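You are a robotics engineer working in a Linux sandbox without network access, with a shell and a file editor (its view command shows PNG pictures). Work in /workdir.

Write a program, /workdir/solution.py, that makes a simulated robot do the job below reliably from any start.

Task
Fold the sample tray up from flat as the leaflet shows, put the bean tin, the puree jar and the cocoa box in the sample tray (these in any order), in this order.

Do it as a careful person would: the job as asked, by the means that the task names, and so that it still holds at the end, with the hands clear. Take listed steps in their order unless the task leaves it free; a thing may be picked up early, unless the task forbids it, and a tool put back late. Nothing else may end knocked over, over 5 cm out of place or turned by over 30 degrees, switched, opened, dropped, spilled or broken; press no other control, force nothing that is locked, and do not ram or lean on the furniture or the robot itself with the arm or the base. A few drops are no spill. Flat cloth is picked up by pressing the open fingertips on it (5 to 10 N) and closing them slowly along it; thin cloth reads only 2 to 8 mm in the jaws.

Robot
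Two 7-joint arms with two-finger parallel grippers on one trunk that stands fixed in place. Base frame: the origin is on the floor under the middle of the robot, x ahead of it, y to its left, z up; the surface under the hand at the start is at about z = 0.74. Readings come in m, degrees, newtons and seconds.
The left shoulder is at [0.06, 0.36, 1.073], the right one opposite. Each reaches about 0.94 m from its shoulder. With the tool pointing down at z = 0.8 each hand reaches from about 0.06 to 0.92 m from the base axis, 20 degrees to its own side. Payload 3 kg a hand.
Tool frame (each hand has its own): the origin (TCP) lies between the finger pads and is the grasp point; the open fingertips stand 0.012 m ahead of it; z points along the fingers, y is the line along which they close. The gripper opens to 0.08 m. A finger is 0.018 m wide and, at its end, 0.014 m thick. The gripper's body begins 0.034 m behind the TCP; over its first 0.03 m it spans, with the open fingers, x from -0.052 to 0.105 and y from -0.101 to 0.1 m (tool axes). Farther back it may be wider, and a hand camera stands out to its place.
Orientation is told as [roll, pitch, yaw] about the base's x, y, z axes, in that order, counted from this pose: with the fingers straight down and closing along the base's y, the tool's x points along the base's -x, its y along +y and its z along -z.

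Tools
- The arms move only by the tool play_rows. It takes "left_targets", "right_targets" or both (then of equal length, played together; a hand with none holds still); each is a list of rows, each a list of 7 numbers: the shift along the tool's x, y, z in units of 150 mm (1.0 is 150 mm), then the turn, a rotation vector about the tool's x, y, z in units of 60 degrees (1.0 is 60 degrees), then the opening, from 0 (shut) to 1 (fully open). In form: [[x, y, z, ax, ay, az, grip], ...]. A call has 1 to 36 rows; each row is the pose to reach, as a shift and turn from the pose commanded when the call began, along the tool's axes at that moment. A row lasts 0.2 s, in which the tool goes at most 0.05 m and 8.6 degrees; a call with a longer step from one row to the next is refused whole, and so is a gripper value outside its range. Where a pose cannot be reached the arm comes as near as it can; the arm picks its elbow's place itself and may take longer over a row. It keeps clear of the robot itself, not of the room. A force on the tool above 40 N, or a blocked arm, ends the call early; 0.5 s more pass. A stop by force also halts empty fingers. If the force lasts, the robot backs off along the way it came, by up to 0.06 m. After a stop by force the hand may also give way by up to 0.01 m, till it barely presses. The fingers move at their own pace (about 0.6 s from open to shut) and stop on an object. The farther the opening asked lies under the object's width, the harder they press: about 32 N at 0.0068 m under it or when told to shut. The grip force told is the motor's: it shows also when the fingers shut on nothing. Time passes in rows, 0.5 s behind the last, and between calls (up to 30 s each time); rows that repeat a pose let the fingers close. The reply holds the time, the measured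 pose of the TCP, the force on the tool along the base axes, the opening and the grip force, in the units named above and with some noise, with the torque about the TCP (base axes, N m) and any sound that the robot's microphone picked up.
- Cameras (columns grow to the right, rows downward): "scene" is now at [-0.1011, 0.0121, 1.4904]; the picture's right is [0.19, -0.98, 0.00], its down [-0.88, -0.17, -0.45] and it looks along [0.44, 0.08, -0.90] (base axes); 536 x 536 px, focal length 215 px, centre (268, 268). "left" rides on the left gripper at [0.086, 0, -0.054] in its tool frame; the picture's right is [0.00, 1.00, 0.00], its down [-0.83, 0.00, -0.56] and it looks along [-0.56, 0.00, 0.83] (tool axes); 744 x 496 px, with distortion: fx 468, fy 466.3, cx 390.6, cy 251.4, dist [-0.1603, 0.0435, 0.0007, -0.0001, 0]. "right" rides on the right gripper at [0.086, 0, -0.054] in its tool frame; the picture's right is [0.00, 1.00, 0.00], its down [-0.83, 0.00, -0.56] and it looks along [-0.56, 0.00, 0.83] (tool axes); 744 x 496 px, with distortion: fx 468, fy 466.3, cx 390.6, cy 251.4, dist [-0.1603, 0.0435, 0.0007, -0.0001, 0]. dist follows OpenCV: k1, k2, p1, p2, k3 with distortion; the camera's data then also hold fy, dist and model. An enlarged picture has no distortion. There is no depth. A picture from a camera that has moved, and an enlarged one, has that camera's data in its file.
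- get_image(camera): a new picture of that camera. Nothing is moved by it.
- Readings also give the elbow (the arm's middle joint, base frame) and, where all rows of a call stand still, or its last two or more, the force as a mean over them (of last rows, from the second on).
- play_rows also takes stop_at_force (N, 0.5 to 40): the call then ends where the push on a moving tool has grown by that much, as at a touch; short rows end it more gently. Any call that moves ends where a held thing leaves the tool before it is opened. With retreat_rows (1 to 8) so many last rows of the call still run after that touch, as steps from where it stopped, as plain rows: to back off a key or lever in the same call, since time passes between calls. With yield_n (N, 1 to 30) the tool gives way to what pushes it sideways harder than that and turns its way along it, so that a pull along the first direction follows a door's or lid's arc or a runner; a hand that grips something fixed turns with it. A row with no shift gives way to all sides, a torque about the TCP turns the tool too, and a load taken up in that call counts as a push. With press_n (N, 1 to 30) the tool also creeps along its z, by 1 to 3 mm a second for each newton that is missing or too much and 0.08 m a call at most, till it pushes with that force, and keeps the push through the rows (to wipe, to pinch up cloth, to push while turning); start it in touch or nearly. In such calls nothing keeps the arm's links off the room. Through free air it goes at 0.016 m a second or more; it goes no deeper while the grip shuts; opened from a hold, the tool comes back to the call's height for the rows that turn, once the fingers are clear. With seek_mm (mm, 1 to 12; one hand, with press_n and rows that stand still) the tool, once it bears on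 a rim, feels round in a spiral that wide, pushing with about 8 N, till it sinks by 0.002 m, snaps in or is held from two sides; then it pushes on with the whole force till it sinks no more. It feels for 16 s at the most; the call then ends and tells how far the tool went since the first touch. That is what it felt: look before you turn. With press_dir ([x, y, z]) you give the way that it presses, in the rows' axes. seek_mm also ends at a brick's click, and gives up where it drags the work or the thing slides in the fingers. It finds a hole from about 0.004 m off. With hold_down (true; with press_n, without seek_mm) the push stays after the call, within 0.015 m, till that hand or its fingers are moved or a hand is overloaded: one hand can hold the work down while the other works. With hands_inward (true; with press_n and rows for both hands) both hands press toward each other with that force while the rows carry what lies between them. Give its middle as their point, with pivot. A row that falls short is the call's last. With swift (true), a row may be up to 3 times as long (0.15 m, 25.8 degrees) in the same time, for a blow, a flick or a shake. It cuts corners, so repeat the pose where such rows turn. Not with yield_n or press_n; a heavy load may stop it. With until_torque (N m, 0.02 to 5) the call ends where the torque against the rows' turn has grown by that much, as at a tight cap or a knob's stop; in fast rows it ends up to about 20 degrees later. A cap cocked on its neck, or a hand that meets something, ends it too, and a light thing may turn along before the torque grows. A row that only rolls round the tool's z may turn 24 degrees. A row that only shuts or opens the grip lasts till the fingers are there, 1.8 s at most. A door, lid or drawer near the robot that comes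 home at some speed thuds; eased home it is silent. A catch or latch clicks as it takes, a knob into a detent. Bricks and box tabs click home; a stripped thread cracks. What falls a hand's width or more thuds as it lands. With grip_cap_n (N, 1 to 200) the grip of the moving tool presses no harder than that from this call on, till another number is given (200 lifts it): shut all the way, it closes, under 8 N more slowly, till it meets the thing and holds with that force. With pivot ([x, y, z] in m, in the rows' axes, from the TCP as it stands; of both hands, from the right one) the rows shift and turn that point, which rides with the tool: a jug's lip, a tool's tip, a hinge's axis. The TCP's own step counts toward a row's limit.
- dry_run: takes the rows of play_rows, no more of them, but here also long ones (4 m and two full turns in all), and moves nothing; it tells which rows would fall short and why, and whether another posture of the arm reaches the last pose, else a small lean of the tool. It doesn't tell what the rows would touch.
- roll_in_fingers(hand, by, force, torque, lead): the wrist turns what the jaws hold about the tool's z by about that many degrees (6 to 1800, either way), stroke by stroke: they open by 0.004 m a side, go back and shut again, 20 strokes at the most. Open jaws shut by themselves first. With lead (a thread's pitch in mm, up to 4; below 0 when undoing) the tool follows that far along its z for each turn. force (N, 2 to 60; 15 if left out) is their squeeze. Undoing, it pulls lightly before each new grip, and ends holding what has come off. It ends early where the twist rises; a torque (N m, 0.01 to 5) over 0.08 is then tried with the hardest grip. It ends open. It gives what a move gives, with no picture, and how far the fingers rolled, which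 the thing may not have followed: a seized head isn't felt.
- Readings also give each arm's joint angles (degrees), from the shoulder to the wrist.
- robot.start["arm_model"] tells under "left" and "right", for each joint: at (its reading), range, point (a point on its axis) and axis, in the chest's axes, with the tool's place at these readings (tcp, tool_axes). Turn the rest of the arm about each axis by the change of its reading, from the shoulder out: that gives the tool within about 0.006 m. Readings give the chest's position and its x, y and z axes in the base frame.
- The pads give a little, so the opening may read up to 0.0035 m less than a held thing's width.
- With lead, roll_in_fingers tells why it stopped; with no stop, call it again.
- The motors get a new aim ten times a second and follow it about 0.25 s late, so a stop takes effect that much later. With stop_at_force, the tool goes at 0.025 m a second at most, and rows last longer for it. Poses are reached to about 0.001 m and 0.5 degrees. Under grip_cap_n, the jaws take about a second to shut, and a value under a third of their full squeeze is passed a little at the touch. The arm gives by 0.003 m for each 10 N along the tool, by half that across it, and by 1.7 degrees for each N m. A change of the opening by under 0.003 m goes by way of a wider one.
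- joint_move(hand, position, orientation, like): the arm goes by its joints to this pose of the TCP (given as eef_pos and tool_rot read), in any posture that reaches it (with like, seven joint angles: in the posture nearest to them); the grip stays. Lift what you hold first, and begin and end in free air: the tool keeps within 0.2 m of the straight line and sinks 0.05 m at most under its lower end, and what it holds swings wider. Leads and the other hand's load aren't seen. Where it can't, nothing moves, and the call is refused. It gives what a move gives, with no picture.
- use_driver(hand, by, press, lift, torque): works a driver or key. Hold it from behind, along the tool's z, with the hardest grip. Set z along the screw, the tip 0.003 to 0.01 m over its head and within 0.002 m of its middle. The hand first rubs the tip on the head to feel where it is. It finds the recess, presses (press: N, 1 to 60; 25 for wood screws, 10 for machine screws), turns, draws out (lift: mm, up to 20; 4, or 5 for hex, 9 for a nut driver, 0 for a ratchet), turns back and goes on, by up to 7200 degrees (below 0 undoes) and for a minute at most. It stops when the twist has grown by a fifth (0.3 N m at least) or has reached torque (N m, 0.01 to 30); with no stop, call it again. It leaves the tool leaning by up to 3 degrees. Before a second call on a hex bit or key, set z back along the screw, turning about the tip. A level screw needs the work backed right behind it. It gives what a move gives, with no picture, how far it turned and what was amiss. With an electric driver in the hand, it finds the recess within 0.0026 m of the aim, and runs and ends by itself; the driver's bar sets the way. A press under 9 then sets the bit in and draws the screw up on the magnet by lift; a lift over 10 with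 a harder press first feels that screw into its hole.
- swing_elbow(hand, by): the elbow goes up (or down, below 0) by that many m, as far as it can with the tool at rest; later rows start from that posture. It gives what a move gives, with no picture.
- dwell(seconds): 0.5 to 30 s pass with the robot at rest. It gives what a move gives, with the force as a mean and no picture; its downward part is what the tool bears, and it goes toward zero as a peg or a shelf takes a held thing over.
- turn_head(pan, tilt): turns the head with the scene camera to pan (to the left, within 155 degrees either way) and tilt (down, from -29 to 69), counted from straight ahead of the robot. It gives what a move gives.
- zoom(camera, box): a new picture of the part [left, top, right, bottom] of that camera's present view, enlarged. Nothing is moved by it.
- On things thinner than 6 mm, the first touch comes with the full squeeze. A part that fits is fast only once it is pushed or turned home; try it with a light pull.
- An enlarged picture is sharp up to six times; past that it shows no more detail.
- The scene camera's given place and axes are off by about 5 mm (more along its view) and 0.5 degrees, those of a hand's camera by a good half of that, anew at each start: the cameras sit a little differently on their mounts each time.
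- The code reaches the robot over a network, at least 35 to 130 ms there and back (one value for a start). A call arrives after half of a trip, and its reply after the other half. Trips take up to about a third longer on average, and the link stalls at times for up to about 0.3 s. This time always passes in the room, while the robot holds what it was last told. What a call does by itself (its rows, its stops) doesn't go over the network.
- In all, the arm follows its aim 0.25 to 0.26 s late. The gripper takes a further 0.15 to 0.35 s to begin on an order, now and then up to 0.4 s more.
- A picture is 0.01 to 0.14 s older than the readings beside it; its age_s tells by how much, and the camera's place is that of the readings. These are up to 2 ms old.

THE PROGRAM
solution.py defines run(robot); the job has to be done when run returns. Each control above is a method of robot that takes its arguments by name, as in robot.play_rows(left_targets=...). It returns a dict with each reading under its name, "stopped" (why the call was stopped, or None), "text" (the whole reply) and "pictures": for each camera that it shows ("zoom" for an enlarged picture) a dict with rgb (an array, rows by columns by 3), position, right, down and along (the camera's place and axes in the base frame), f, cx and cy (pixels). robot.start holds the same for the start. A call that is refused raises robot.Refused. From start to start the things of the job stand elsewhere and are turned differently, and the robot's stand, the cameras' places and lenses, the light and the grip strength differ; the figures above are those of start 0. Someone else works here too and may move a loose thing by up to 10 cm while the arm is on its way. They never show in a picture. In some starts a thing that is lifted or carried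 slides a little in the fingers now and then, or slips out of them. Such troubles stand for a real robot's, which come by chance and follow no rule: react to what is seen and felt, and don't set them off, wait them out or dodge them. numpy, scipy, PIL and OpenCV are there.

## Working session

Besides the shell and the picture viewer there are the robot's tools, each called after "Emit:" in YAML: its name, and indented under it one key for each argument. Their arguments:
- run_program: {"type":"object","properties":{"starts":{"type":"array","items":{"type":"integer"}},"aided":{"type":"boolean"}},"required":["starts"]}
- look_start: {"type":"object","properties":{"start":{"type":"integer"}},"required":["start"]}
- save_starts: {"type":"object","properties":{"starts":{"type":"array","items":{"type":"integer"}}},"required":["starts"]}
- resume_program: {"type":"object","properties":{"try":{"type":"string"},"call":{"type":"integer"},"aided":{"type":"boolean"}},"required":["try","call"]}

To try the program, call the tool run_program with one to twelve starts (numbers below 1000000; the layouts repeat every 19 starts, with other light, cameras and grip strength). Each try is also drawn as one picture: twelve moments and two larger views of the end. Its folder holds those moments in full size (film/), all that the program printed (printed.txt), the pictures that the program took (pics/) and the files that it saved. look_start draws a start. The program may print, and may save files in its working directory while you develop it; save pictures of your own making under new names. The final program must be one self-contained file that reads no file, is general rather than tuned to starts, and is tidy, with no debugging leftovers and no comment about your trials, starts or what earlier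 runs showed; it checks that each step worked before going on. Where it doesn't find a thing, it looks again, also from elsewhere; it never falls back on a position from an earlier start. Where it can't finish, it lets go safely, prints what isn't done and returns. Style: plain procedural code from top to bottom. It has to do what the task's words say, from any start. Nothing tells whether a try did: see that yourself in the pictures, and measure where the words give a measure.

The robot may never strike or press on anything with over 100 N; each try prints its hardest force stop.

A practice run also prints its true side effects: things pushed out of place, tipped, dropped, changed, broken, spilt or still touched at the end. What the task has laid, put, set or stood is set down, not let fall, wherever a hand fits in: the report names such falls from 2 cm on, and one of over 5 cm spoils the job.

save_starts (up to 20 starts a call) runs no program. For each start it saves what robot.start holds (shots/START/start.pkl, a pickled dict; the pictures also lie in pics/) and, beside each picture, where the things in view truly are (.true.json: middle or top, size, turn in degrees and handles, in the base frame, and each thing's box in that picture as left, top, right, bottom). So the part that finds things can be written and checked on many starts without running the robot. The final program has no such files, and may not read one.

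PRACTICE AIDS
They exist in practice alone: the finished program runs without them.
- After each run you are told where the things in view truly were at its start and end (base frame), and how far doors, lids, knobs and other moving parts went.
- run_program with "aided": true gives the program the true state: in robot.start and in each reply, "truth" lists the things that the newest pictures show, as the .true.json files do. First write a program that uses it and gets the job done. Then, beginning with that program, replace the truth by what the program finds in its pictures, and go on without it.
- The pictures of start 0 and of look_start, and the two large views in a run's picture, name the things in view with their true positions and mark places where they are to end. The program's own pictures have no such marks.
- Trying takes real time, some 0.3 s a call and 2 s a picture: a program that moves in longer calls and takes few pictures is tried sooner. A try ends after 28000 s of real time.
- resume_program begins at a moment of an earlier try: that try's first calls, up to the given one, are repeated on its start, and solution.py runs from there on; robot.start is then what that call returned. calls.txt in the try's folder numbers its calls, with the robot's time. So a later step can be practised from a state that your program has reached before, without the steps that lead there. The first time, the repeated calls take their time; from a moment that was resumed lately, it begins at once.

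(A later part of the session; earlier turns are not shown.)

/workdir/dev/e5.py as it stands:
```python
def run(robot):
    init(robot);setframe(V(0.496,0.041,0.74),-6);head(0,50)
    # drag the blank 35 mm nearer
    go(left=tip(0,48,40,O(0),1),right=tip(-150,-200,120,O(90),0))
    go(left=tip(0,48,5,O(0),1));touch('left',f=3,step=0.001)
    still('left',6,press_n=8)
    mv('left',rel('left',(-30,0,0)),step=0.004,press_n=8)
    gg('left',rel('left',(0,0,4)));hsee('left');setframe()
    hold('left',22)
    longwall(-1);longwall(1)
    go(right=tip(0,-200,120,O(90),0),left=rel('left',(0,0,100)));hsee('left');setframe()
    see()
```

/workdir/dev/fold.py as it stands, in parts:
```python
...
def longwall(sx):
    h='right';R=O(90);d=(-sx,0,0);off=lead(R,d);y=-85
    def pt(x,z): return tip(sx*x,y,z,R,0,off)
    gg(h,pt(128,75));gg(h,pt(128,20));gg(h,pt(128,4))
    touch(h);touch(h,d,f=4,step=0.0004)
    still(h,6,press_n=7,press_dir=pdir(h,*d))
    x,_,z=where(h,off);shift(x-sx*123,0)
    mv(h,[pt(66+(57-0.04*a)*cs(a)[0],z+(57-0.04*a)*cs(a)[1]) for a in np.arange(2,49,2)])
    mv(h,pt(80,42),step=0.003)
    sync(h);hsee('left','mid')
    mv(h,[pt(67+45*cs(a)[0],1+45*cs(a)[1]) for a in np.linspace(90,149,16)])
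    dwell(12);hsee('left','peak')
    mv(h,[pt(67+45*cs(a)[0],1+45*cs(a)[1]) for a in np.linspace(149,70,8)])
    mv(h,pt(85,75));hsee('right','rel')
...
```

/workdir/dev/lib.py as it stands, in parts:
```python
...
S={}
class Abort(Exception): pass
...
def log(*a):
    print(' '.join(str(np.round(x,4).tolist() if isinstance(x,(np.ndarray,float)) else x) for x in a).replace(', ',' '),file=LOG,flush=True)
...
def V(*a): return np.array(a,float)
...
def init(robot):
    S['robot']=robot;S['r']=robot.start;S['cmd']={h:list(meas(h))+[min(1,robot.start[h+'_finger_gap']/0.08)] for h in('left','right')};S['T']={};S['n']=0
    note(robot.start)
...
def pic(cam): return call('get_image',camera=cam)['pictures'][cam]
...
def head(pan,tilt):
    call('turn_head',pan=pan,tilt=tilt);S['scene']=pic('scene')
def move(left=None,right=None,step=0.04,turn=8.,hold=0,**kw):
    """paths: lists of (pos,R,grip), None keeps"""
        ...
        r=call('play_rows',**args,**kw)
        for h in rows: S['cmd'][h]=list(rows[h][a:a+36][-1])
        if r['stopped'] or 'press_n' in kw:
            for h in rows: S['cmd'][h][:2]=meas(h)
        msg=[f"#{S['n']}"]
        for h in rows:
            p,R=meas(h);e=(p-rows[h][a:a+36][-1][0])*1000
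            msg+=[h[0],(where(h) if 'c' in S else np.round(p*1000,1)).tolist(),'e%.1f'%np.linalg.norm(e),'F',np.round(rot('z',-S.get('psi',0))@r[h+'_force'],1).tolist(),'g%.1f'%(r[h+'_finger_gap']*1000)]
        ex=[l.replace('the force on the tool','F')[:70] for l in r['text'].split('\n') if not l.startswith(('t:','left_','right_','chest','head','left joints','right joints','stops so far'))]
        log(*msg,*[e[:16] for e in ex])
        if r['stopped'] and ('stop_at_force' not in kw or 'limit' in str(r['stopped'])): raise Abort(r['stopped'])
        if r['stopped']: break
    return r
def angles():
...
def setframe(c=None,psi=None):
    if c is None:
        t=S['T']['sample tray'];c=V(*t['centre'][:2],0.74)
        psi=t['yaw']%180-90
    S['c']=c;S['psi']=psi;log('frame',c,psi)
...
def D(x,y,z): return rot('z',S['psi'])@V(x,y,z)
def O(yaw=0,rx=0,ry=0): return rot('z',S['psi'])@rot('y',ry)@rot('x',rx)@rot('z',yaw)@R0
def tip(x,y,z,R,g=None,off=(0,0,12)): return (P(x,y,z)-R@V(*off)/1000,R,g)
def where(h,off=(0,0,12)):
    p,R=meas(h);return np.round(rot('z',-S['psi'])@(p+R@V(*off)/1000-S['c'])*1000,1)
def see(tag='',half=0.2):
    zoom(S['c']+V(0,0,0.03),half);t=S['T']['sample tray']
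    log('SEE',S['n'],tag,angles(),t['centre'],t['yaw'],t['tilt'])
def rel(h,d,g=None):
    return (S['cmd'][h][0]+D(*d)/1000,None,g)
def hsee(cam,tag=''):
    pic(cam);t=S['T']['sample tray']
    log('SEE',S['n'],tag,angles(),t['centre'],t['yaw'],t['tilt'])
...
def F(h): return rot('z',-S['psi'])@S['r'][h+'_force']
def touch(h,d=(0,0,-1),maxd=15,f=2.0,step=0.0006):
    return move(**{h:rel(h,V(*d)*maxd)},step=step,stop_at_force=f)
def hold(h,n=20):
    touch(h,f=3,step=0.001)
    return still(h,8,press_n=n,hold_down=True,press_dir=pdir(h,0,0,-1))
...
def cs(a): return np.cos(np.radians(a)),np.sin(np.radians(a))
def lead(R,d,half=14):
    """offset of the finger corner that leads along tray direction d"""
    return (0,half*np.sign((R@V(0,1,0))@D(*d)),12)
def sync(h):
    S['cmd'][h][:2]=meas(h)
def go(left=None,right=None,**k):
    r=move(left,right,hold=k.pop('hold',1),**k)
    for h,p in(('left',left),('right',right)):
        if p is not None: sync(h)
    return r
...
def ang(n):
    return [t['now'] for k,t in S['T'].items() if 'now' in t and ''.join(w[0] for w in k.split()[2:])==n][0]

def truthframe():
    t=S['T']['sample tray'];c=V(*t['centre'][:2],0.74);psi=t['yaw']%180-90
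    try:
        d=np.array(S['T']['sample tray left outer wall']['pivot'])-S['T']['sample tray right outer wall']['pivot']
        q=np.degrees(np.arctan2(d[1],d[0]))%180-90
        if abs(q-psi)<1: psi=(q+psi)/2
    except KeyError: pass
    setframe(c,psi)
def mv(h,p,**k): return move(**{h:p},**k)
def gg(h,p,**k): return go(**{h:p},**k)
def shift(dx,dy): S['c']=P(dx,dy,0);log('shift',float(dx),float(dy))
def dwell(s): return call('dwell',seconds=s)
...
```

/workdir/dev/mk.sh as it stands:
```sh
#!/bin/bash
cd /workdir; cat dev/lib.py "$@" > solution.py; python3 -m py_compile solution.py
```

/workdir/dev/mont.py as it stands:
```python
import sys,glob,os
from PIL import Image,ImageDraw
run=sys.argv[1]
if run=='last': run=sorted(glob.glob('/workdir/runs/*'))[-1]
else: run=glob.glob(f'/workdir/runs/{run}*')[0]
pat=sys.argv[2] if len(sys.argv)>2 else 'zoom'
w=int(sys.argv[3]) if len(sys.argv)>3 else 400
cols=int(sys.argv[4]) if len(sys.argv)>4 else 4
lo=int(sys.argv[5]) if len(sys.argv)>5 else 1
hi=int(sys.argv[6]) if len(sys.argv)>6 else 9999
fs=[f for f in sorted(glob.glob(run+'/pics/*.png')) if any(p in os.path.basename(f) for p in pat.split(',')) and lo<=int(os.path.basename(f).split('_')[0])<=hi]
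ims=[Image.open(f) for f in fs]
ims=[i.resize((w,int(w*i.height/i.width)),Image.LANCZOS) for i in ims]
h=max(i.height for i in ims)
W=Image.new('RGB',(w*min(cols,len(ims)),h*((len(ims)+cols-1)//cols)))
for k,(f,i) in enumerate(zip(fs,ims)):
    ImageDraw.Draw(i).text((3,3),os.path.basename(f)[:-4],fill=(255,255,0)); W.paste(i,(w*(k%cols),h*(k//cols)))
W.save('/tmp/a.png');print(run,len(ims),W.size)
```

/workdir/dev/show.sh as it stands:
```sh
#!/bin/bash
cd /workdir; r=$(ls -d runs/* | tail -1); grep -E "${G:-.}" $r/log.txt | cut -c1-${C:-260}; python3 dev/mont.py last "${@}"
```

Emit:
run_program:
  starts: [0]
  aided: true

```text
start 0: the program ran to its end; ended at 30 s after 48 calls; force stops 0; side effects: none; picture: runs/022_start0/film.png
truly, at the start (base frame, m): sample tray middle [0.496, 0.041, 0.741], turned 84.0 degrees; bean tin middle [0.476, 0.354, 0.765], turned 27.0 degrees; sample tray inside top [0.492, 0.041, 0.742], turned 84.0 degrees; puree jar middle [0.576, -0.257, 0.764], turned 158.0 degrees; cocoa box middle [0.36, -0.274, 0.763], turned -75.0 degrees; sample tray left front ear middle [0.574, -0.101, 0.741], turned to 0.0 degrees (shut 90.0, open 0.0); sample tray left inner wall middle [0.474, -0.154, 0.741], turned to 0.0 degrees (shut 90.0, open 0.0); sample tray left wall top middle [0.478, -0.123, 0.741], turned to 0.0 degrees (shut 90.0, open 0.0); sample tray left outer wall middle [0.481, -0.093, 0.741], turned to 0.0 degrees (shut 90.0, open 0.0); sample tray right outer wall middle [0.51, 0.175, 0.741], turned to 0.0 degrees (shut 90.0, open 0.0); sample tray right wall top middle [0.514, 0.205, 0.741], turned to 0.0 degrees (shut 90.0, open 0.0); sample tray right front ear middle [0.603, 0.163,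 0.741], turned to 0.0 degrees (shut 90.0, open 0.0); sample tray right inner wall middle [0.517, 0.235, 0.741], turned to 0.0 degrees (shut 90.0, open 0.0); sample tray right back ear middle [0.418, 0.183, 0.741], turned to 0.0 degrees (shut 90.0, open 0.0); sample tray front wall middle [0.59, 0.031, 0.741], turned to 0.0 degrees (shut 90.0, open 0.0); sample tray back wall middle [0.402, 0.051, 0.741], turned to 0.0 degrees (shut 90.0, open 0.0)
truly, at the end (base frame, m): sample tray middle [0.496, 0.041, 0.741], turned 84.0 degrees; bean tin middle [0.476, 0.354, 0.765], turned 27.0 degrees; sample tray inside top [0.492, 0.041, 0.742], turned 84.0 degrees; puree jar middle [0.576, -0.257, 0.764], turned 158.0 degrees; cocoa box middle [0.36, -0.274, 0.763], turned -75.0 degrees; sample tray back wall middle [0.402, 0.051, 0.741], turned to 0.0 degrees (shut 90.0, open 0.0); sample tray right back ear middle [0.418, 0.183, 0.741], turned to 0.0 degrees (shut 90.0, open 0.0); sample tray left outer wall middle [0.481, -0.093, 0.741], turned to 0.0 degrees (shut 90.0, open 0.0); sample tray left wall top middle [0.478, -0.123, 0.741], turned to 0.0 degrees (shut 90.0, open 0.0); sample tray right outer wall middle [0.51, 0.175, 0.741], turned to 0.0 degrees (shut 90.0, open 0.0); sample tray left inner wall middle [0.474, -0.154, 0.741], turned to 0.0 degrees (shut 90.0, open 0.0); sample tray right wall top middle [0.514, 0.205, 0.741], turned to 0.0 degrees (shut 90.0, open 0.0); sample tray front wall middle [0.59, 0.031, 0.741], turned to 0.0 degrees (shut 90.0, open 0.0); sample tray right inner wall middle [0.517, 0.235, 0.741], turned to 0.0 degrees (shut 90.0, open 0.0); sample tray left front ear middle [0.574, -0.101, 0.741], turned to 0.0 degrees (shut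 90.0, open 0.0); sample tray right front ear middle [0.603, 0.163, 0.741], turned to 0.0 degrees (shut 90.0, open 0.0)
truly, parts that move: sample tray left front ear turns from 90 (shut) to 0 (open) degrees: 0 at the start, 0 to 0 on the way, 0 at the end; sample tray left inner wall turns from 90 (shut) to 0 (open) degrees: 0 at the start, 0 to 0 on the way, 0 at the end; sample tray left wall top turns from 90 (shut) to 0 (open) degrees: 0 at the start, 0 to 0 on the way, 0 at the end; sample tray left outer wall turns from 90 (shut) to 0 (open) degrees: 0 at the start, 0 to 0 on the way, 0 at the end; sample tray right outer wall turns from 90 (shut) to 0 (open) degrees: 0 at the start, 0 to 0 on the way, 0 at the end; sample tray right wall top turns from 90 (shut) to 0 (open) degrees: 0 at the start, 0 to 0 on the way, 0 at the end; sample tray right front ear turns from 90 (shut) to 0 (open) degrees: 0 at the start, 0 to 0 on the way, 0 at the end; sample tray right inner wall turns from 90 (shut) to 0 (open) degrees: 0 at the start, 0 to 0 on the way, 0 at the end
```

```bash
cd /workdir; cat $(ls -d runs/*|tail -1)/log.txt | cut -c1-200 | head -40
```

```text
frame [0.496 0.041 0.74] -6.1252
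#1 r [-190.2 -29.9 30.9] e0.9 F [0.5 0.2 -0.2] g0.3
#2 r [-190.4 -30.8 3.8] e1.1 F [0.0 0.6 -0.2] g0.3
#3 r [-189.7 -30.1 0.4] e11.6 F [-0.1 0.3 -0.2] g0.3 stopped in row 6
POLL t 6.7 0.0003 24.7
POLL after stop 80 80 80 80 80 8.7 0.0003
POLL force 24.6
#10 r [-189.7 -30.0 1.4] e0.1 F [0.7 -0.2 0.3] g0.3
POLL t 9.5 0.0003
POLL after move 80 80 80 80 80 11.4 0.0003
#17 r [-190.4 -29.5 29.6] e0.7 F [0.5 -0.0 0.3] g0.3
#18 r [-190.4 -30.9 4.3] e1.6 F [-0.8 -0.3 -0.4] g0.3
#19 r [-189.2 -30.2 0.4] e11.2 F [-0.0 -0.5 0.3] g0.3 stopped in row 7
POLL t 16.1 0.0003 24.6
POLL after stop 80 80 80 80 80 18.1 0.0003
POLL force 25.0
#26 r [-188.9 -30.1 1.4] e0.3 F [0.7 0.2 0.1] g0.3
POLL t 18.9 0.0003
POLL after move 80 80 80 80 80 20.8 0.0003
#33 r [-190.1 -31.9 30.9] e2.1 F [0.2 -0.3 0.0] g12.2
#34 r [-189.7 -30.1 3.3] e0.5 F [0.2 -0.2 -0.1] g12.2
#35 r [-190.5 -28.4 0.3] e12.1 F [0.7 0.1 0.1] g12.2 stopped in row 6
POLL t 25.4 0.0122 0.0
POLL after stop 152 152 152 152 152 27.4 0.0122
POLL force 0.1
#42 r [-190.1 -28.5 1.5] e0.4 F [0.3 -0.1 -0.4] g12.2
POLL t 28.1 0.0122
POLL after move 152 152 152 152 152 30.1 0.0122
```

```bash
cd /workdir; cat > dev/e7.py <<'E'
def trial(up,pre,k,g=0,y=-32,top=7):
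    sx=-1;h='right';R=O(90);d=(-sx,0,0);off=lead(R,d,14+40*g)
    def pt(x,z,y=y): return tip(sx*x,y,z,R,g,off)
    mv(h,pt(135,15),hold=3);gg(h,pt(127,3))
    touch(h);z0=where(h,off)[2]
    mv(h,rel(h,(0,0,up)))
    touch(h,d,f=2.5,step=0.0005);out=[where(h,off)]
    for i in range(10):
        z=where(h,off)[2]
        mv(h,rel(h,(-sx*0.5,0,-np.clip(z-z0-0.3,0,0.4))),hold=2)
        if F(h)[0]*sx>pre: break
    out+=[i,where(h,off),F(h),F('left')]
    p=S['cmd'][h][0]
    mv(h,[(p+D(-sx*(57*(1-cs(a)[0])+k*min(a,15)+0.03*a),0,57*cs(a)[1])/1000,None,None) for a in np.arange(1,top+1,1.5)],hold=2)
    out+=[F(h),F('left')];pic('left')
    log('TRIAL',up,pre,k,g,'z0',z0,*[np.round(o,1) for o in out],'ANG',ang('bw'),S['T']['sample tray']['centre'][:2])
    mv(h,rel(h,(sx*10,0,0)));pic('left');log('TRIAL rest',ang('bw'));truthframe()
def main(robot):
    init(robot);truthframe()
    go(left=tip(0,100,40,O(0),1),right=tip(-150,-100,100,O(90),0))
    go(left=tip(0,100,5,O(0),1))
    hold('left',18)
    for a in((0.5,3,0.1),(0.5,3,0.1),(0.5,5,0.1),(0.5,2,0.2),(0,3,0.1),(0,3,0.1),(0.5,3,0.1,1),(0.5,3,0.1,1),(0.5,3,0.1,0.15),(0,3,0.1,0.15)):
        try: trial(*a)
        except Abort as e:
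            log('TRIAL ABORT',a,S['n'],str(e)[:60]);go(left=rel('left',(0,0,4),1),right=rel('right',(-10,0,10)));pic('left');truthframe();hold('left',18)
E
dev/mk.sh dev/e7.py
```

```text
(no output)
```

Emit:
run_program:
  starts: [0]
  aided: true

```text
start 0: the program ran to its end; ended at 176 s after 145 calls; force stops 0; side effects: sample tray is still touched; sample tray right side is still touched; picture: runs/023_start0/film.png
truly, at the start (base frame, m): sample tray middle [0.496, 0.041, 0.741], turned 84.0 degrees; bean tin middle [0.476, 0.354, 0.765], turned 27.0 degrees; sample tray inside top [0.492, 0.041, 0.742], turned 84.0 degrees; puree jar middle [0.576, -0.257, 0.764], turned 158.0 degrees; cocoa box middle [0.36, -0.274, 0.763], turned -75.0 degrees; sample tray left front ear middle [0.574, -0.101, 0.741], turned to 0.0 degrees (shut 90.0, open 0.0); sample tray left inner wall middle [0.474, -0.154, 0.741], turned to 0.0 degrees (shut 90.0, open 0.0); sample tray left wall top middle [0.478, -0.123, 0.741], turned to 0.0 degrees (shut 90.0, open 0.0); sample tray left outer wall middle [0.481, -0.093, 0.741], turned to 0.0 degrees (shut 90.0, open 0.0); sample tray right outer wall middle [0.51, 0.175, 0.741], turned to 0.0 degrees (shut 90.0, open 0.0); sample tray right wall top middle [0.514, 0.205, 0.741], turned to 0.0 degrees (shut 90.0, open 0.0); sample tray right front ear middle [0.603, 0.163, 0.741], turned to 0.0 degrees (shut 90.0, open 0.0); sample tray right inner wall middle [0.517, 0.235, 0.741], turned to 0.0 degrees (shut 90.0, open 0.0); sample tray right back ear middle [0.418, 0.183, 0.741], turned to 0.0 degrees (shut 90.0, open 0.0); sample tray front wall middle [0.59, 0.031, 0.741], turned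 to 0.0 degrees (shut 90.0, open 0.0); sample tray back wall middle [0.402, 0.051, 0.741], turned to 0.0 degrees (shut 90.0, open 0.0)
truly, at the end (base frame, m): sample tray middle [0.502, 0.039, 0.741], turned 85.0 degrees; bean tin middle [0.476, 0.354, 0.765], turned 27.0 degrees; puree jar middle [0.576, -0.257, 0.764], turned 158.0 degrees; cocoa box middle [0.36, -0.274, 0.763], turned -75.0 degrees; sample tray right outer wall middle [0.513, 0.173, 0.741], turned to -0.0 degrees (shut 90.0, open 0.0); sample tray back wall middle [0.407, 0.047, 0.741], turned to 0.4 degrees (shut 90.0, open 0.0); sample tray right wall top middle [0.515, 0.204, 0.741], turned to 0.5 degrees (shut 90.0, open 0.0); sample tray right inner wall middle [0.517, 0.234, 0.741], turned to -0.0 degrees (shut 90.0, open 0.0); sample tray right back ear middle [0.42, 0.179, 0.741], turned to 0.0 degrees (shut 90.0, open 0.0); sample tray right front ear middle [0.605, 0.164, 0.741], turned to 0.0 degrees (shut 90.0, open 0.0); sample tray left back ear middle [0.398, -0.086, 0.741], turned to 0.0 degrees (shut 90.0, open 0.0); sample tray front wall middle [0.596, 0.032, 0.741], turned to 0.0 degrees (shut 90.0, open 0.0); sample tray left inner wall middle [0.486, -0.156, 0.741], turned to -0.0 degrees (shut 90.0, open 0.0); leaflet middle [0.806, 0.039, 0.873], turned -94.0 degrees
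truly, parts that move: sample tray left front ear turns from 90 (shut) to 0 (open) degrees: 0 at the start, 0 to 0 on the way, -0 at the end; sample tray left inner wall turns from 90 (shut) to 0 (open) degrees: 0 at the start, 0 to 0 on the way, -0 at the end; sample tray left wall top turns from 90 (shut) to 0 (open) degrees: 0 at the start, 0 to 0 on the way, -0 at the end; sample tray left outer wall turns from 90 (shut) to 0 (open) degrees: 0 at the start, 0 to 0 on the way, 0 at the end; sample tray right outer wall turns from 90 (shut) to 0 (open) degrees: 0 at the start, 0 to 0 on the way, -0 at the end; sample tray right wall top turns from 90 (shut) to 0 (open) degrees: 0 at the start, 0 to 0.5 on the way, 0.5 at the end; sample tray right front ear turns from 90 (shut) to 0 (open) degrees: 0 at the start, 0 to 0 on the way, 0 at the end; sample tray right inner wall turns from 90 (shut) to 0 (open) degrees: 0 at the start, 0 to 0 on the way, -0 at the end
```

```bash
cd /workdir; G='TRIAL|ABORT' C=200 dev/show.sh left 400 4
```

```text
TRIAL 0.5 3 0.1 0 z0 0.3 [-121.7 -32.6 1.4] 5 [-120.6 -32.3 0.9] [-5.0 -1.5 1.5] [-2.2 0.4 17.1] [-2.7 -1.1 -1.0] [-1.7 1.2 18.2] ANG 5.9 [0.498 0.04]
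TRIAL rest 0.4
TRIAL 0.5 3 0.1 0 z0 0.5 [-124.4 -31.2 0.5] 7 [-121.5 -31.1 0.2] [-4.3 -0.0 1.3] [-0.4 1.7 17.4] [-2.4 -0.1 0.3] [-0.5 0.6 17.5] ANG 6.3 [0.499 0.04]
TRIAL rest 0.2
TRIAL 0.5 5 0.1 0 z0 0.4 [-122.2 -32.1 1.2] 6 [-120.8 -33.0 0.8] [-5.1 -1.0 0.7] [1.7 0.7 17.7] [-5.7 -2.0 -0.8] [0.0 2.5 18.5] ANG 5.3 [0.5 0.04]
TRIAL rest 0.5
TRIAL 0.5 2 0.2 0 z0 0.4 [-122.0 -31.8 1.1] 0 [-121.7 -32.0 0.4] [-2.4 -1.3 1.0] [1.5 1.7 16.8] [-3.5 -0.0 -0.3] [1.1 -0.8 18.8] ANG 6.3 [0.501 0.04]
TRIAL rest 0.2
TRIAL 0 3 0.1 0 z0 0.3 [-124.0 -32.5 0.5] 4 [-122.4 -32.2 0.2] [-4.2 0.3 0.1] [0.9 -0.4 17.8] [-3.3 0.8 -0.4] [2.4 -0.4 18.4] ANG 5.4 [0.501 0.04]
TRIAL rest 0.4
TRIAL 0 3 0.1 0 z0 0.5 [-124.1 -31.4 0.3] 4 [-122.5 -32.2 0.1] [-4.6 -1.9 1.3] [1.6 -0.6 17.7] [-3.8 -1.1 -1.5] [1.3 -0.9 18.9] ANG 5.8 [0.501 0.04]
TRIAL rest 0.3
TRIAL 0.5 3 0.1 1 z0 0.2 [-123.2 -32.4 0.9] 2 [-122.7 -32.4 0.6] [-5.6 -2.2 2.2] [1.0 0.3 18.6] [-3.9 -0.5 -1.5] [1.6 1.2 17.9] ANG 5.4 [0.501 0.04]
TRIAL rest 0.4
TRIAL 0.5 3 0.1 1 z0 0.6 [-123.0 -32.1 1.0] 1 [-122.8 -32.2 0.5] [-3.0 -1.2 1.0] [2.3 -0.4 19.0] [-3.2 -0.6 0.4] [1.2 -0.1 18.4] ANG 5.4 [0.501 0.04]
TRIAL rest 0.4
TRIAL 0.5 3 0.1 0.15 z0 0.5 [-124.8 -32.5 0.3] 5 [-122.7 -31.4 0.5] [-4.7 1.5 2.8] [2.3 -0.0 18.3] [-3.9 0.2 -0.3] [1.6 -1.3 19.1] ANG 6.1 [0.501 0.04]
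TRIAL rest 0.3
TRIAL 0 3 0.1 0.15 z0 0.4 [-125.5 -30.8 0.3] 7 [-122.1 -31.3 0.2] [-4.9 0.2 3.6] [2.4 0.2 18.7] [-3.8 0.8 0.1] [1.5 -0.7 18.3] ANG 5.7 [0.502 0.039]
TRIAL rest 0.4
/workdir/runs/023_start0 20 (1600, 1330)
```

```bash
cd /workdir; cat > dev/f2.py <<'E'
def longwall(sx,peak=147):
    h='right';R=O(90);d=(-sx,0,0);off=lead(R,d);y=-32
    def pt(x,z,y=y): return tip(sx*x,y,z,R,0,off)
    mv(h,[pt(135,90,-90),pt(135,15)],hold=2);gg(h,pt(127,3))
    touch(h);z0=where(h,off)[2]
    mv(h,rel(h,(0,0,0.4)));touch(h,d,f=2.5,step=0.0005)
    for i in range(12):
        z=where(h,off)[2]
        mv(h,rel(h,(-sx*0.5,0,-np.clip(z-z0-0.3,0,0.4))),hold=2)
        if F(h)[0]*sx>3: break
    x,_,z=where(h,off);shift(x-sx*123,0)
    p=S['cmd'][h][0]
    mv(h,[(p+D(-sx*(57*(1-cs(a)[0])+0.1*min(a,15)+0.03*a),0,57*cs(a)[1])/1000,None,None) for a in list(np.arange(1,10,1.5))+list(np.arange(11,45,3))],hold=2)
    mv(h,pt(80,42,-62),step=0.006)
    hsee('left','mid')
    mv(h,[pt(67+45*cs(a)[0],1+45*cs(a)[1],-62) for a in np.linspace(90,peak,12)])
    dwell(12);hsee('left','peak')
    mv(h,[pt(67+45*cs(a)[0],1+45*cs(a)[1],-62) for a in np.linspace(peak,70,8)]+[pt(85,90,-90)])
    sync(h);hsee('right','rel')
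def carry(c,psi):
    h='right';R=O(90)
    mv(h,tip(-68,0,90,R,0.5));gg(h,tip(-68,0,25,R,0.5))
    mv(h,(None,None,0),hold=3)
    mv(h,tip(-68,0,27,R,0))
    setframe(V(*c,0.74),psi);R=O(90)
    gg(h,tip(-68,0,27,R,0),step=0.012,turn=3);gg(h,tip(-68,0,25,R,0))
    mv(h,(None,None,0.5),hold=2);gg(h,tip(-68,0,90,R,0.5));hsee(h)
def ear(sx,sy,peak=150,r=40,z=36):
    h='left' if sy>0 else 'right';R=O(-90*sy)
    def pt(a,zz=z):
        c,s=cs(a);n=V(sx*c,sy*s);u=V(-sx*s,sy*c)
        q=V(sx*66.5,sy*103.5)+r*u+n*1+V(14*np.sign(n[0])*min(1,abs(c)*5),9*np.sign(n[1])*min(1,abs(s)*5))
        return tip(q[0],q[1],zz,R,0)
    mv(h,pt(-25,85),hold=2);gg(h,pt(-25))
    mv(h,[pt(a) for a in np.linspace(-20,peak,34)],step=0.008)
    dwell(12);hsee(h,'peak')
    mv(h,[pt(a) for a in np.linspace(peak,70,10)])
    mv(h,pt(70,85));hsee(h,'rel')
HS=(('left',1),('right',-1))
def both(path,**k):
    """path of (corner y, z, grip, corner offset)"""
    R=O(0)
    return move(**{h:[tip(0,sy*y,z,R,g,lead(R,(0,-sy,0),o)) for y,z,g,o in path] for h,sy in HS},**k)
def both_see(tag):
    pic('left');hsee('right',tag)
def ends():
    R=O(0);z0={}
    both([(235,100,1,54)]);both([(235,15,1,54)]);both([(228,3,1,54)],hold=1)
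    for h,sy in HS:
        sync(h);touch(h);z0[h]=where(h,lead(R,(0,-sy,0),54))[2];mv(h,rel(h,(0,0,0.4)))
    mv('left',rel('left',(0,-4,0)),step=0.0006)
    touch('right',(0,1,0),f=2,step=0.0005)
    for i in range(12):
        move(**{h:rel(h,(0,-sy*0.3,-np.clip(where(h,lead(R,(0,-sy,0),54))[2]-z0[h]-0.3,0,0.4))) for h,sy in HS},hold=2)
        if (F('left')[1]-F('right')[1])/2>2: break
    shift(0,sum(where(h,lead(R,(0,-sy,0),54))[1] for h,sy in HS)/2);both_see('pre')
    move(**{h:[(S['cmd'][h][0]+D(0,-sy*(60*(1-cs(a)[0])+0.1*a),60*cs(a)[1])/1000,None,None) for a in list(np.arange(1,10,1.5))+list(np.arange(11,28,3))] for h,sy in HS},hold=2)
    both_see('lift')
    both([(198,48,1,54),(180,64,1,54)],step=0.006);both_see('a')
    both([(150,78,1,54),(120,80,1,54)],step=0.006);both_see('b')
    both([(85,82,1,54)],step=0.006);both_see('c')
    both([(65,76,1,54),(52,63,1,54)],step=0.004);both_see('d')
    both([(106,47,1,0)],step=0.004);both_see('e')
    both([(106,47,g,0) for g in(0.9,0.8,0.7,0.62)]);both([(106,20,0.62,0)],step=0.004);both_see('f')
    both([(105,20,g,0) for g in(0.5,0.4,0.3,0.22)],hold=2);both_see('g')
    both([(104,20,g,0) for g in(0.15,0.08,0)],hold=3);both_see('h')
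    both([(104,20,0.4,0)],hold=3);both([(104,100,0.4,0)]);both_see('i')
E
cat > dev/e9.py <<'E'
def main(robot):
    init(robot);truthframe();head(0,50)
    go(left=tip(0,100,40,O(0),1),right=tip(-150,-200,120,O(90),0))
    go(left=tip(0,100,5,O(0),1))
    hold('left',18)
    longwall(-1)
    go(left=tip(0,100,90,O(0),1));go(left=tip(0,220,120,O(0),1));hsee('left');truthframe()
    carry((0.46,0.04),0);truthframe()
    go(left=tip(0,100,90,O(0),1),right=tip(130,-120,120,O(90),0))
    go(left=tip(0,100,5,O(0),1))
    hold('left',18)
    longwall(1);truthframe()
    ear(1,-1);ear(-1,-1)
    go(left=tip(0,100,90,O(0),1),right=tip(0,-160,90,O(90),1))
    go(left=tip(0,160,100,O(-90),0));hsee('left');truthframe()
    go(right=tip(0,-155,5,O(90),1));hold('right',15)
    ear(1,1);ear(-1,1)
    go(right=tip(0,-200,100,O(90),1));hsee('right');truthframe()
    ends();see()
E
sed -i "s/log(\*msg,\*\[e\[:16\] for e in ex\])/log(*msg,*[e[:16] if e.startswith('stopped') else e for e in ex])/" dev/lib.py
dev/mk.sh dev/f2.py dev/e9.py
```

```text
(no output)
```

Emit:
run_program:
  starts: [0]
  aided: true

```text
start 0: the program ran to its end; ended at 281 s after 152 calls; force stops 0; side effects: none; picture: runs/024_start0/film.png
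truly, at the start (base frame, m): sample tray middle [0.496, 0.041, 0.741], turned 84.0 degrees; bean tin middle [0.476, 0.354, 0.765], turned 27.0 degrees; sample tray inside top [0.492, 0.041, 0.742], turned 84.0 degrees; puree jar middle [0.576, -0.257, 0.764], turned 158.0 degrees; cocoa box middle [0.36, -0.274, 0.763], turned -75.0 degrees; sample tray left front ear middle [0.574, -0.101, 0.741], turned to 0.0 degrees (shut 90.0, open 0.0); sample tray left inner wall middle [0.474, -0.154, 0.741], turned to 0.0 degrees (shut 90.0, open 0.0); sample tray left wall top middle [0.478, -0.123, 0.741], turned to 0.0 degrees (shut 90.0, open 0.0); sample tray left outer wall middle [0.481, -0.093, 0.741], turned to 0.0 degrees (shut 90.0, open 0.0); sample tray right outer wall middle [0.51, 0.175, 0.741], turned to 0.0 degrees (shut 90.0, open 0.0); sample tray right wall top middle [0.514, 0.205, 0.741], turned to 0.0 degrees (shut 90.0, open 0.0); sample tray right front ear middle [0.603, 0.163, 0.741], turned to 0.0 degrees (shut 90.0, open 0.0); sample tray right inner wall middle [0.517, 0.235, 0.741], turned to 0.0 degrees (shut 90.0, open 0.0); sample tray right back ear middle [0.418, 0.183, 0.741], turned to 0.0 degrees (shut 90.0, open 0.0); sample tray front wall middle [0.59, 0.031, 0.741], turned to 0.0 degrees (shut 90.0, open 0.0); sample tray back wall middle [0.402, 0.051, 0.741], turned to 0.0 degrees (shut 90.0, open 0.0)
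truly, at the end (base frame, m): sample tray middle [0.499, 0.038, 0.741], turned 84.0 degrees; bean tin middle [0.476, 0.354, 0.765], turned 27.0 degrees; sample tray inside top [0.495, 0.039, 0.742], turned 84.0 degrees; puree jar middle [0.576, -0.257, 0.764], turned 158.0 degrees; cocoa box middle [0.36, -0.274, 0.763], turned -75.0 degrees; sample tray left outer wall middle [0.484, -0.095, 0.741], turned to 0.7 degrees (shut 90.0, open 0.0); sample tray right outer wall middle [0.513, 0.172, 0.741], turned to 0.8 degrees (shut 90.0, open 0.0); sample tray left wall top middle [0.481, -0.126, 0.742], turned to 0.9 degrees (shut 90.0, open 0.0); sample tray right wall top middle [0.516, 0.203, 0.742], turned to 0.4 degrees (shut 90.0, open 0.0); sample tray left front ear middle [0.576, -0.103, 0.749], turned to -0.0 degrees (shut 90.0, open 0.0); sample tray right front ear middle [0.604, 0.161, 0.749], turned to 0.0 degrees (shut 90.0, open 0.0); sample tray left inner wall middle [0.478, -0.156, 0.743], turned to 0.1 degrees (shut 90.0, open 0.0); sample tray right inner wall middle [0.519, 0.233, 0.742], turned to 0.1 degrees (shut 90.0, open 0.0); sample tray right back ear middle [0.42, 0.18, 0.745], turned to 0.0 degrees (shut 90.0, open 0.0); sample tray left back ear middle [0.392, -0.084, 0.745], turned to -0.0 degrees (shut 90.0, open 0.0); sample tray front wall middle [0.591, 0.028, 0.75], turned to 18.0 degrees (shut 90.0, open 0.0)
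truly, parts that move: sample tray left front ear turns from 90 (shut) to 0 (open) degrees: 0 at the start, 0 to 0 on the way, -0 at the end; sample tray left inner wall turns from 90 (shut) to 0 (open) degrees: 0 at the start, 0 to 0.1 on the way, 0.1 at the end; sample tray left wall top turns from 90 (shut) to 0 (open) degrees: 0 at the start, 0 to 1 on the way, 0.9 at the end; sample tray left outer wall turns from 90 (shut) to 0 (open) degrees: 0 at the start, -0.1 to 0.7 on the way, 0.7 at the end; sample tray right outer wall turns from 90 (shut) to 0 (open) degrees: 0 at the start, 0 to 0.8 on the way, 0.8 at the end; sample tray right wall top turns from 90 (shut) to 0 (open) degrees: 0 at the start, 0 to 0.4 on the way, 0.4 at the end; sample tray right front ear turns from 90 (shut) to 0 (open) degrees: 0 at the start, 0 to 0 on the way, 0 at the end; sample tray right inner wall turns from 90 (shut) to 0 (open) degrees: 0 at the start, 0 to 0.1 on the way, 0.1 at the end
```

```bash
cd /workdir; G='SEE|ABORT|frame|shift|sound' C=200 dev/show.sh left,right,zoom 300 6; tail -5 $(ls -d runs/*|tail -1)/log.txt
```

```text
frame [0.496 0.041 0.74] -6.1252
shift 3.7 0.0
SEE 18 mid bw=7 [0.501 0.04 0.741] 85.0 0
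SEE 21 peak bw=7 [0.5 0.04 0.741] 85.0 0
SEE 23 rel bw=7 [0.5 0.04 0.741] 85.0 0
SEE 26  bw=7 [0.5 0.04 0.741] 85.0 0
frame [0.5 0.04 0.74] -5.2074
frame [0.46 0.04 0.74] 0
SEE 35  bw=7 [0.5 0.04 0.741] 85.0 0
frame [0.5 0.04 0.74] -5.2074
shift -1.5 0.0
SEE 51 mid bw=7 fw=18 [0.497 0.04 0.741] 84.0 0
SEE 54 peak bw=7 fw=18 [0.498 0.039 0.741] 84.0 0
SEE 56 rel bw=7 fw=18 [0.498 0.039 0.741] 84.0 0
frame [0.498 0.039 0.74] -6.1105
SEE 61 peak bw=7 fw=18 [0.498 0.039 0.741] 84.0 0
SEE 64 rel bw=7 fw=18 [0.498 0.039 0.741] 84.0 0
SEE 69 peak bw=7 fw=18 [0.499 0.039 0.741] 84.0 0
SEE 72 rel bw=7 fw=18 [0.499 0.039 0.741] 84.0 0
SEE 75  bw=7 fw=18 [0.498 0.039 0.741] 84.0 0
frame [0.498 0.039 0.74] -6.1105
SEE 83 peak bw=8 fw=18 [0.499 0.04 0.741] 84.0 0
SEE 86 rel bw=8 fw=18 [0.499 0.04 0.741] 84.0 0
SEE 91 peak bw=8 fw=18 [0.499 0.04 0.741] 84.0 0
SEE 94 rel bw=8 fw=18 [0.499 0.04 0.741] 84.0 0
SEE 96  bw=8 fw=18 [0.499 0.04 0.741] 84.0 0
frame [0.499 0.04 0.74] -6.1105
shift 0.0 -1.55
SEE 119 pre bw=8 fw=18 [0.499 0.039 0.741] 84.0 0
SEE 122 lift bw=8 fw=18 [0.499 0.038 0.741] 84.0 0
SEE 125 a bw=8 fw=18 [0.499 0.038 0.741] 84.0 0
SEE 128 b bw=8 fw=18 [0.499 0.038 0.741] 84.0 0
SEE 131 c bw=8 fw=18 [0.499 0.038 0.741] 84.0 0
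SEE 134 d bw=8 fw=18 [0.499 0.038 0.741] 84.0 0
SEE 137 e bw=8 fw=18 [0.499 0.038 0.741] 84.0 0
SEE 141 f bw=8 fw=18 [0.499 0.038 0.741] 84.0 0
SEE 144 g bw=8 fw=18 [0.499 0.038 0.741] 84.0 0
SEE 147 h bw=8 fw=18 [0.499 0.038 0.741] 84.0 0
SEE 151 i bw=8 fw=18 [0.499 0.038 0.741] 84.0 0
SEE 152  bw=8 fw=18 [0.499 0.038 0.741] 84.0 0
/workdir/runs/024_start0 41 (1800, 2100)
SEE 147 h bw=8 fw=18 [0.499 0.038 0.741] 84.0 0
#148 l [0.2 104.2 19.6] e0.5 F [0.7 -0.2 -0.9] g32.1 r [1.1 -103.7 20.0] e1.0 F [0.7 0.8 0.7] g32.0
#149 l [-0.8 104.0 100.6] e1.0 F [-0.2 -0.3 0.3] g32.1 r [1.7 -105.1 99.5] e2.0 F [0.6 -0.4 0.2] g32.0
SEE 151 i bw=8 fw=18 [0.499 0.038 0.741] 84.0 0
SEE 152  bw=8 fw=18 [0.499 0.038 0.741] 84.0 0
```

```bash
cd /workdir; L=runs/024_start0/log.txt; sed -n '5,19p' $L | cut -c1-100; grep -E '^#(4[4-9]|50) ' $L| cut -c1-100; grep -E '^#(10[4-9]|11[0-9]|12[0-3]) ' $L | cut -c1-150
```

```text
#6 l [1.0 100.2 2.1] e1.7 F [-5.1 3.5 18.3] g79.7
#7 r [-149.0 -32.6 14.2] e1.1 F [1.2 0.9 0.5] g0.0
#8 r [-141.0 -32.8 3.3] e0.9 F [-0.1 -0.9 0.1] g0.0
#9 r [-141.3 -31.7 0.3] e12.1 F [0.1 0.0 0.4] g0.0 stopped in row 8
#10 r [-140.9 -31.6 0.7] e0.4 F [-0.4 -0.3 0.5] g0.0
#11 r [-134.2 -31.9 1.6] e7.9 F [-0.3 0.1 0.0] g0.0 stopped in row 1
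#12 r [-134.0 -31.6 0.9] e0.5 F [-2.0 0.2 0.1] g0.0
#13 r [-134.0 -31.6 0.9] e0.9 F [-0.9 -0.1 1.0] g0.0
#14 r [-133.9 -31.7 0.9] e1.3 F [-1.7 -0.1 -0.8] g0.0
#15 r [-133.3 -31.9 0.8] e1.2 F [-4.5 -0.9 3.3] g0.0
shift 3.7 0.0
#16 r [-123.8 -31.8 31.4] e10.8 F [-0.8 0.3 0.9] g0.0 right hand out of reach approached as far as t
#17 r [-101.5 -62.3 33.3] e11.5 F [1.2 0.5 0.1] g0.0
SEE 18 mid bw=7 [0.501 0.04 0.741] 85.0 0
#19 r [-50.7 -61.0 15.2] e12.7 F [-0.6 0.5 0.0] g0.0
#44 r [135.9 -32.4 1.6] e10.3 F [1.2 0.8 -1.0] g0.0 stopped in row 1
#45 r [135.9 -32.5 1.2] e0.5 F [0.8 0.2 0.5] g0.0
#46 r [135.9 -32.5 1.2] e1.1 F [1.4 -0.3 1.4] g0.0
#47 r [135.8 -32.5 1.2] e1.6 F [2.8 -1.6 1.9] g0.0
#48 r [135.5 -32.3 0.8] e1.8 F [4.2 -0.3 2.9] g0.0
#49 r [119.5 -33.3 40.1] e3.0 F [6.3 -1.9 3.0] g0.0
#50 r [94.2 -61.6 41.2] e0.9 F [-0.6 -0.2 -0.3] g0.0
#104 l [-0.3 278.8 0.6] e0.4 F [1.0 0.5 -0.8] g79.4
#105 r [-1.5 -282.7 0.3] e13.8 F [0.4 0.3 0.1] g79.8 stopped in row 4
#106 l [-0.3 278.7 0.6] e0.4 F [-0.1 -0.4 0.9] g79.4 r [-1.4 -282.7 0.3] e0.3 F [0.4 0.6 0.1] g79.8
#107 l [-0.3 278.7 0.6] e0.6 F [0.5 0.9 0.0] g79.4 r [-1.3 -281.6 0.4] e0.5 F [-0.4 -0.6 0.0] g79.8
#108 l [0.0 277.9 0.6] e0.6 F [0.5 0.3 0.3] g79.4 r [-1.3 -281.6 0.4] e0.3 F [-0.3 -1.1 0.1] g79.8
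#109 l [0.0 277.9 0.6] e0.7 F [-0.3 -0.3 -0.2] g79.4 r [-1.3 -281.6 0.4] e0.3 F [-0.2 -0.8 0.3] g79.8
#110 l [0.0 277.9 0.6] e0.9 F [-0.4 0.7 -0.6] g79.4 r [-1.3 -281.3 1.4] e1.1 F [-0.1 -0.9 0.8] g79.8
#111 l [0.1 276.7 0.5] e0.8 F [-0.6 0.0 0.9] g79.4 r [-1.5 -281.0 0.7] e0.8 F [0.5 -0.2 0.6] g79.8
#112 l [0.1 276.8 0.5] e0.8 F [-0.1 0.2 0.5] g79.4 r [-1.4 -281.1 0.7] e1.0 F [-0.2 0.3 -0.1] g79.8
#113 l [0.1 276.8 0.5] e0.9 F [0.3 0.8 0.6] g79.4 r [-1.4 -281.1 0.7] e1.3 F [0.2 -0.5 -0.2] g79.8
#114 l [0.1 276.7 0.5] e1.0 F [0.3 0.4 -0.2] g79.4 r [-1.5 -281.0 0.7] e1.5 F [-0.6 0.5 -0.3] g79.8
#115 l [-0.1 275.9 0.5] e0.6 F [-0.3 -0.1 0.4] g79.4 r [-1.7 -280.1 0.7] e1.3 F [-0.6 0.1 -0.9] g79.8
#116 l [-0.1 275.9 0.5] e0.7 F [0.0 0.0 0.2] g79.4 r [-1.7 -278.9 0.4] e1.1 F [-0.1 -0.0 0.4] g79.8
#117 l [-0.1 275.9 0.5] e0.9 F [-0.0 0.3 -0.7] g79.4 r [-1.6 -279.0 0.5] e1.1 F [-0.6 -0.4 0.7] g79.8
#120 l [-0.6 268.1 27.0] e0.2 F [-0.1 1.1 0.0] g79.4 r [-1.3 -269.2 26.1] e0.6 F [0.2 0.2 0.0] g79.8
#123 l [1.0 234.3 63.4] e1.2 F [-0.3 -0.3 -0.2] g79.4 r [0.8 -234.3 63.9] e0.8 F [-0.5 0.1 -0.2] g79.8
```

```bash
cd /workdir; python3 - <<'E'
s=open('dev/lib.py').read()
s=s.replace("l.replace('the force on the tool','F')[:70]","l.replace('the force on the tool','F')[:300]")
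s=s.replace("        if r['stopped']: break\n","        if 'out of reach' in r['text']: raise Abort('reach')\n        if r['stopped']: break\n")
open('dev/lib.py','w').write(s)
s=open('dev/f2.py').read()
s=s.replace("off=lead(R,d);y=-32","off=lead(R,d);y=-65")
a=s.index("    mv(h,[(p+D(-sx*(57*(1");b=s.index("    dwell(12);hsee('left','peak')")
s=s[:a]+'''    rr=lambda a:np.interp(a,[0,15,45,60,75,90],[57,55,53.5,51,47,45])
    mv(h,[(p+D(-sx*(57-rr(a)*cs(a)[0]),0,rr(a)*cs(a)[1])/1000,None,None) for a in list(np.arange(1,10,1.5))+list(np.arange(11,84,3))],hold=2)
    hsee('left','mid')
    if max(ang('bw')*(sx<0),ang('fw')*(sx>0))<60: raise Abort('lost')
    mv(h,[pt(67+45*cs(a)[0],1+45*cs(a)[1]) for a in np.linspace(90,peak,12)])
'''+s[b:]
s=s.replace("1+45*cs(a)[1],-62)","1+45*cs(a)[1])")
s=s.replace("""    mv('left',rel('left',(0,-4,0)),step=0.0006)
    touch('right',(0,1,0),f=2,step=0.0005)
    for i in range(12):""","""    move(**{h:rel(h,(0,sy*(224-abs(where(h,lead(R,(0,-sy,0),54))[1])),0)) for h,sy in HS},step=0.0006)
    for i in range(25):""")
open('dev/f2.py','w').write(s)
s=open('dev/e9.py').read()
s=s.replace("hold('left',18)","hold('left',22)")
open('dev/e9.py','w').write(s)
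E
dev/mk.sh dev/f2.py dev/e9.py
```

```text
(no output)
```

Emit:
run_program:
  starts: [0]
  aided: true

```text
start 0: the program ran to its end; ended at 14 s after 12 calls; force stops 1, the hardest at 40 N; side effects: sample tray is still touched; sample tray right side is still touched; picture: runs/025_start0/film.png
truly, at the start (base frame, m): sample tray middle [0.496, 0.041, 0.741], turned 84.0 degrees; bean tin middle [0.476, 0.354, 0.765], turned 27.0 degrees; sample tray inside top [0.492, 0.041, 0.742], turned 84.0 degrees; puree jar middle [0.576, -0.257, 0.764], turned 158.0 degrees; cocoa box middle [0.36, -0.274, 0.763], turned -75.0 degrees; sample tray left front ear middle [0.574, -0.101, 0.741], turned to 0.0 degrees (shut 90.0, open 0.0); sample tray left inner wall middle [0.474, -0.154, 0.741], turned to 0.0 degrees (shut 90.0, open 0.0); sample tray left wall top middle [0.478, -0.123, 0.741], turned to 0.0 degrees (shut 90.0, open 0.0); sample tray left outer wall middle [0.481, -0.093, 0.741], turned to 0.0 degrees (shut 90.0, open 0.0); sample tray right outer wall middle [0.51, 0.175, 0.741], turned to 0.0 degrees (shut 90.0, open 0.0); sample tray right wall top middle [0.514, 0.205, 0.741], turned to 0.0 degrees (shut 90.0, open 0.0); sample tray right front ear middle [0.603, 0.163, 0.741], turned to 0.0 degrees (shut 90.0, open 0.0); sample tray right inner wall middle [0.517, 0.235, 0.741], turned to 0.0 degrees (shut 90.0, open 0.0); sample tray right back ear middle [0.418, 0.183, 0.741], turned to 0.0 degrees (shut 90.0, open 0.0); sample tray front wall middle [0.59, 0.031, 0.741], turned to 0.0 degrees (shut 90.0, open 0.0); sample tray back wall middle [0.402, 0.051, 0.741], turned to 0.0 degrees (shut 90.0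, open 0.0)
truly, at the end (base frame, m): sample tray middle [0.499, 0.041, 0.741], turned 85.0 degrees; bean tin middle [0.476, 0.354, 0.765], turned 27.0 degrees; cocoa box middle [0.36, -0.274, 0.763], turned -75.0 degrees; sample tray right outer wall middle [0.512, 0.175, 0.741], turned to -0.0 degrees (shut 90.0, open 0.0); sample tray right wall top middle [0.514, 0.206, 0.741], turned to 0.4 degrees (shut 90.0, open 0.0); sample tray back wall middle [0.405, 0.05, 0.741], turned to 0.1 degrees (shut 90.0, open 0.0); sample tray left back ear middle [0.394, -0.083, 0.741], turned to 0.0 degrees (shut 90.0, open 0.0); sample tray right inner wall middle [0.517, 0.236, 0.741], turned to -0.0 degrees (shut 90.0, open 0.0); sample tray right back ear middle [0.419, 0.182, 0.741], turned to 0.0 degrees (shut 90.0, open 0.0); sample tray right front ear middle [0.604, 0.165, 0.741], turned to 0.0 degrees (shut 90.0, open 0.0); sample tray front wall middle [0.593, 0.032, 0.741], turned to 0.0 degrees (shut 90.0, open 0.0); sample tray left front ear middle [0.58, -0.1, 0.741], turned to 0.0 degrees (shut 90.0, open 0.0); leaflet middle [0.806, 0.039, 0.873], turned -94.0 degrees
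truly, parts that move: sample tray left front ear turns from 90 (shut) to 0 (open) degrees: 0 at the start, 0 to 0 on the way, 0 at the end; sample tray left inner wall turns from 90 (shut) to 0 (open) degrees: 0 at the start, 0 to 0 on the way, -0 at the end; sample tray left wall top turns from 90 (shut) to 0 (open) degrees: 0 at the start, 0 to 0 on the way, -0 at the end; sample tray left outer wall turns from 90 (shut) to 0 (open) degrees: 0 at the start, 0 to 0 on the way, 0 at the end; sample tray right outer wall turns from 90 (shut) to 0 (open) degrees: 0 at the start, 0 to 0 on the way, -0 at the end; sample tray right wall top turns from 90 (shut) to 0 (open) degrees: 0 at the start, 0 to 0.4 on the way, 0.4 at the end; sample tray right front ear turns from 90 (shut) to 0 (open) degrees: 0 at the start, 0 to 0 on the way, 0 at the end; sample tray right inner wall turns from 90 (shut) to 0 (open) degrees: 0 at the start, 0 to 0 on the way, -0 at the end
```

```bash
cd /workdir; G='SEE|ABORT|frame|shift|sound|reach' C=400 dev/show.sh left,right,zoom 300 6; tail -5 $(ls -d runs/*|tail -1)/log.txt
```

```text
frame [0.496 0.041 0.74] -6.1252
ABORT stopped in row 8 (right hand): the force on the tool passed its limit at 40 N (the readings are from after the stop); the commanded pose is now the measured one
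SEE 12   [0.499 0.041 0.741] 85.0 0
/workdir/runs/025_start0 3 (900, 300)
#7 r [-148.9 -64.2 15.0] e0.8 F [-0.2 -0.0 0.2] g0.0
#8 r [-141.6 -64.6 3.8] e1.1 F [0.8 0.1 -0.5] g0.0
#9 r [-140.5 -64.7 0.5] e11.8 F [0.0 -0.3 0.7] g13.8 stopped in row 8
ABORT stopped in row 8 (right hand): the force on the tool passed its limit at 40 N (the readings are from after the stop); the commanded pose is now the measured one
SEE 12   [0.499 0.041 0.741] 85.0 0
```

```bash
cd /workdir; python3 - <<'E'
s=open('dev/lib.py').read()
s=s.replace("if r['stopped'] and ('stop_at_force' not in kw or 'limit' in str(r['stopped'])): raise","if r['stopped'] and 'stop_at_force' not in kw: raise")
s=s.replace("def touch(h,d=(0,0,-1),maxd=15,f=2.0,step=0.0006)","def touch(h,d=(0,0,-1),maxd=15,f=3.0,step=0.0006)")
open('dev/lib.py','w').write(s)
s=open('dev/f2.py').read()
a=s.index("    mv(h,[pt(135,90,-90)");b=s.index("    x,_,z=where(h,off);shift")
s=s[:a]+'''    mv(h,[pt(135,90,-90),pt(135,15)],hold=2);gg(h,pt(134,3))
    touch(h);z0=where(h,off)[2]
    mv(h,rel(h,(0,0,1.5)),hold=3)
    hold('left',22)
    mv(h,rel(h,(-sx*(abs(where(h,off)[0])-124),0,0)),step=0.002)
    for i in range(25):
        z=where(h,off)[2]
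        mv(h,rel(h,(-sx*0.5*(z<z0+1),0,-np.clip(z-z0-0.3,0,0.4))),hold=2)
        if F(h)[0]*sx>3: break
'''+s[b:]
open('dev/f2.py','w').write(s)
s=open('dev/e9.py').read()
s=s.replace("    hold('left',22)\n","")
open('dev/e9.py','w').write(s)
E
dev/mk.sh dev/f2.py dev/e9.py
```

```text
(no output)
```

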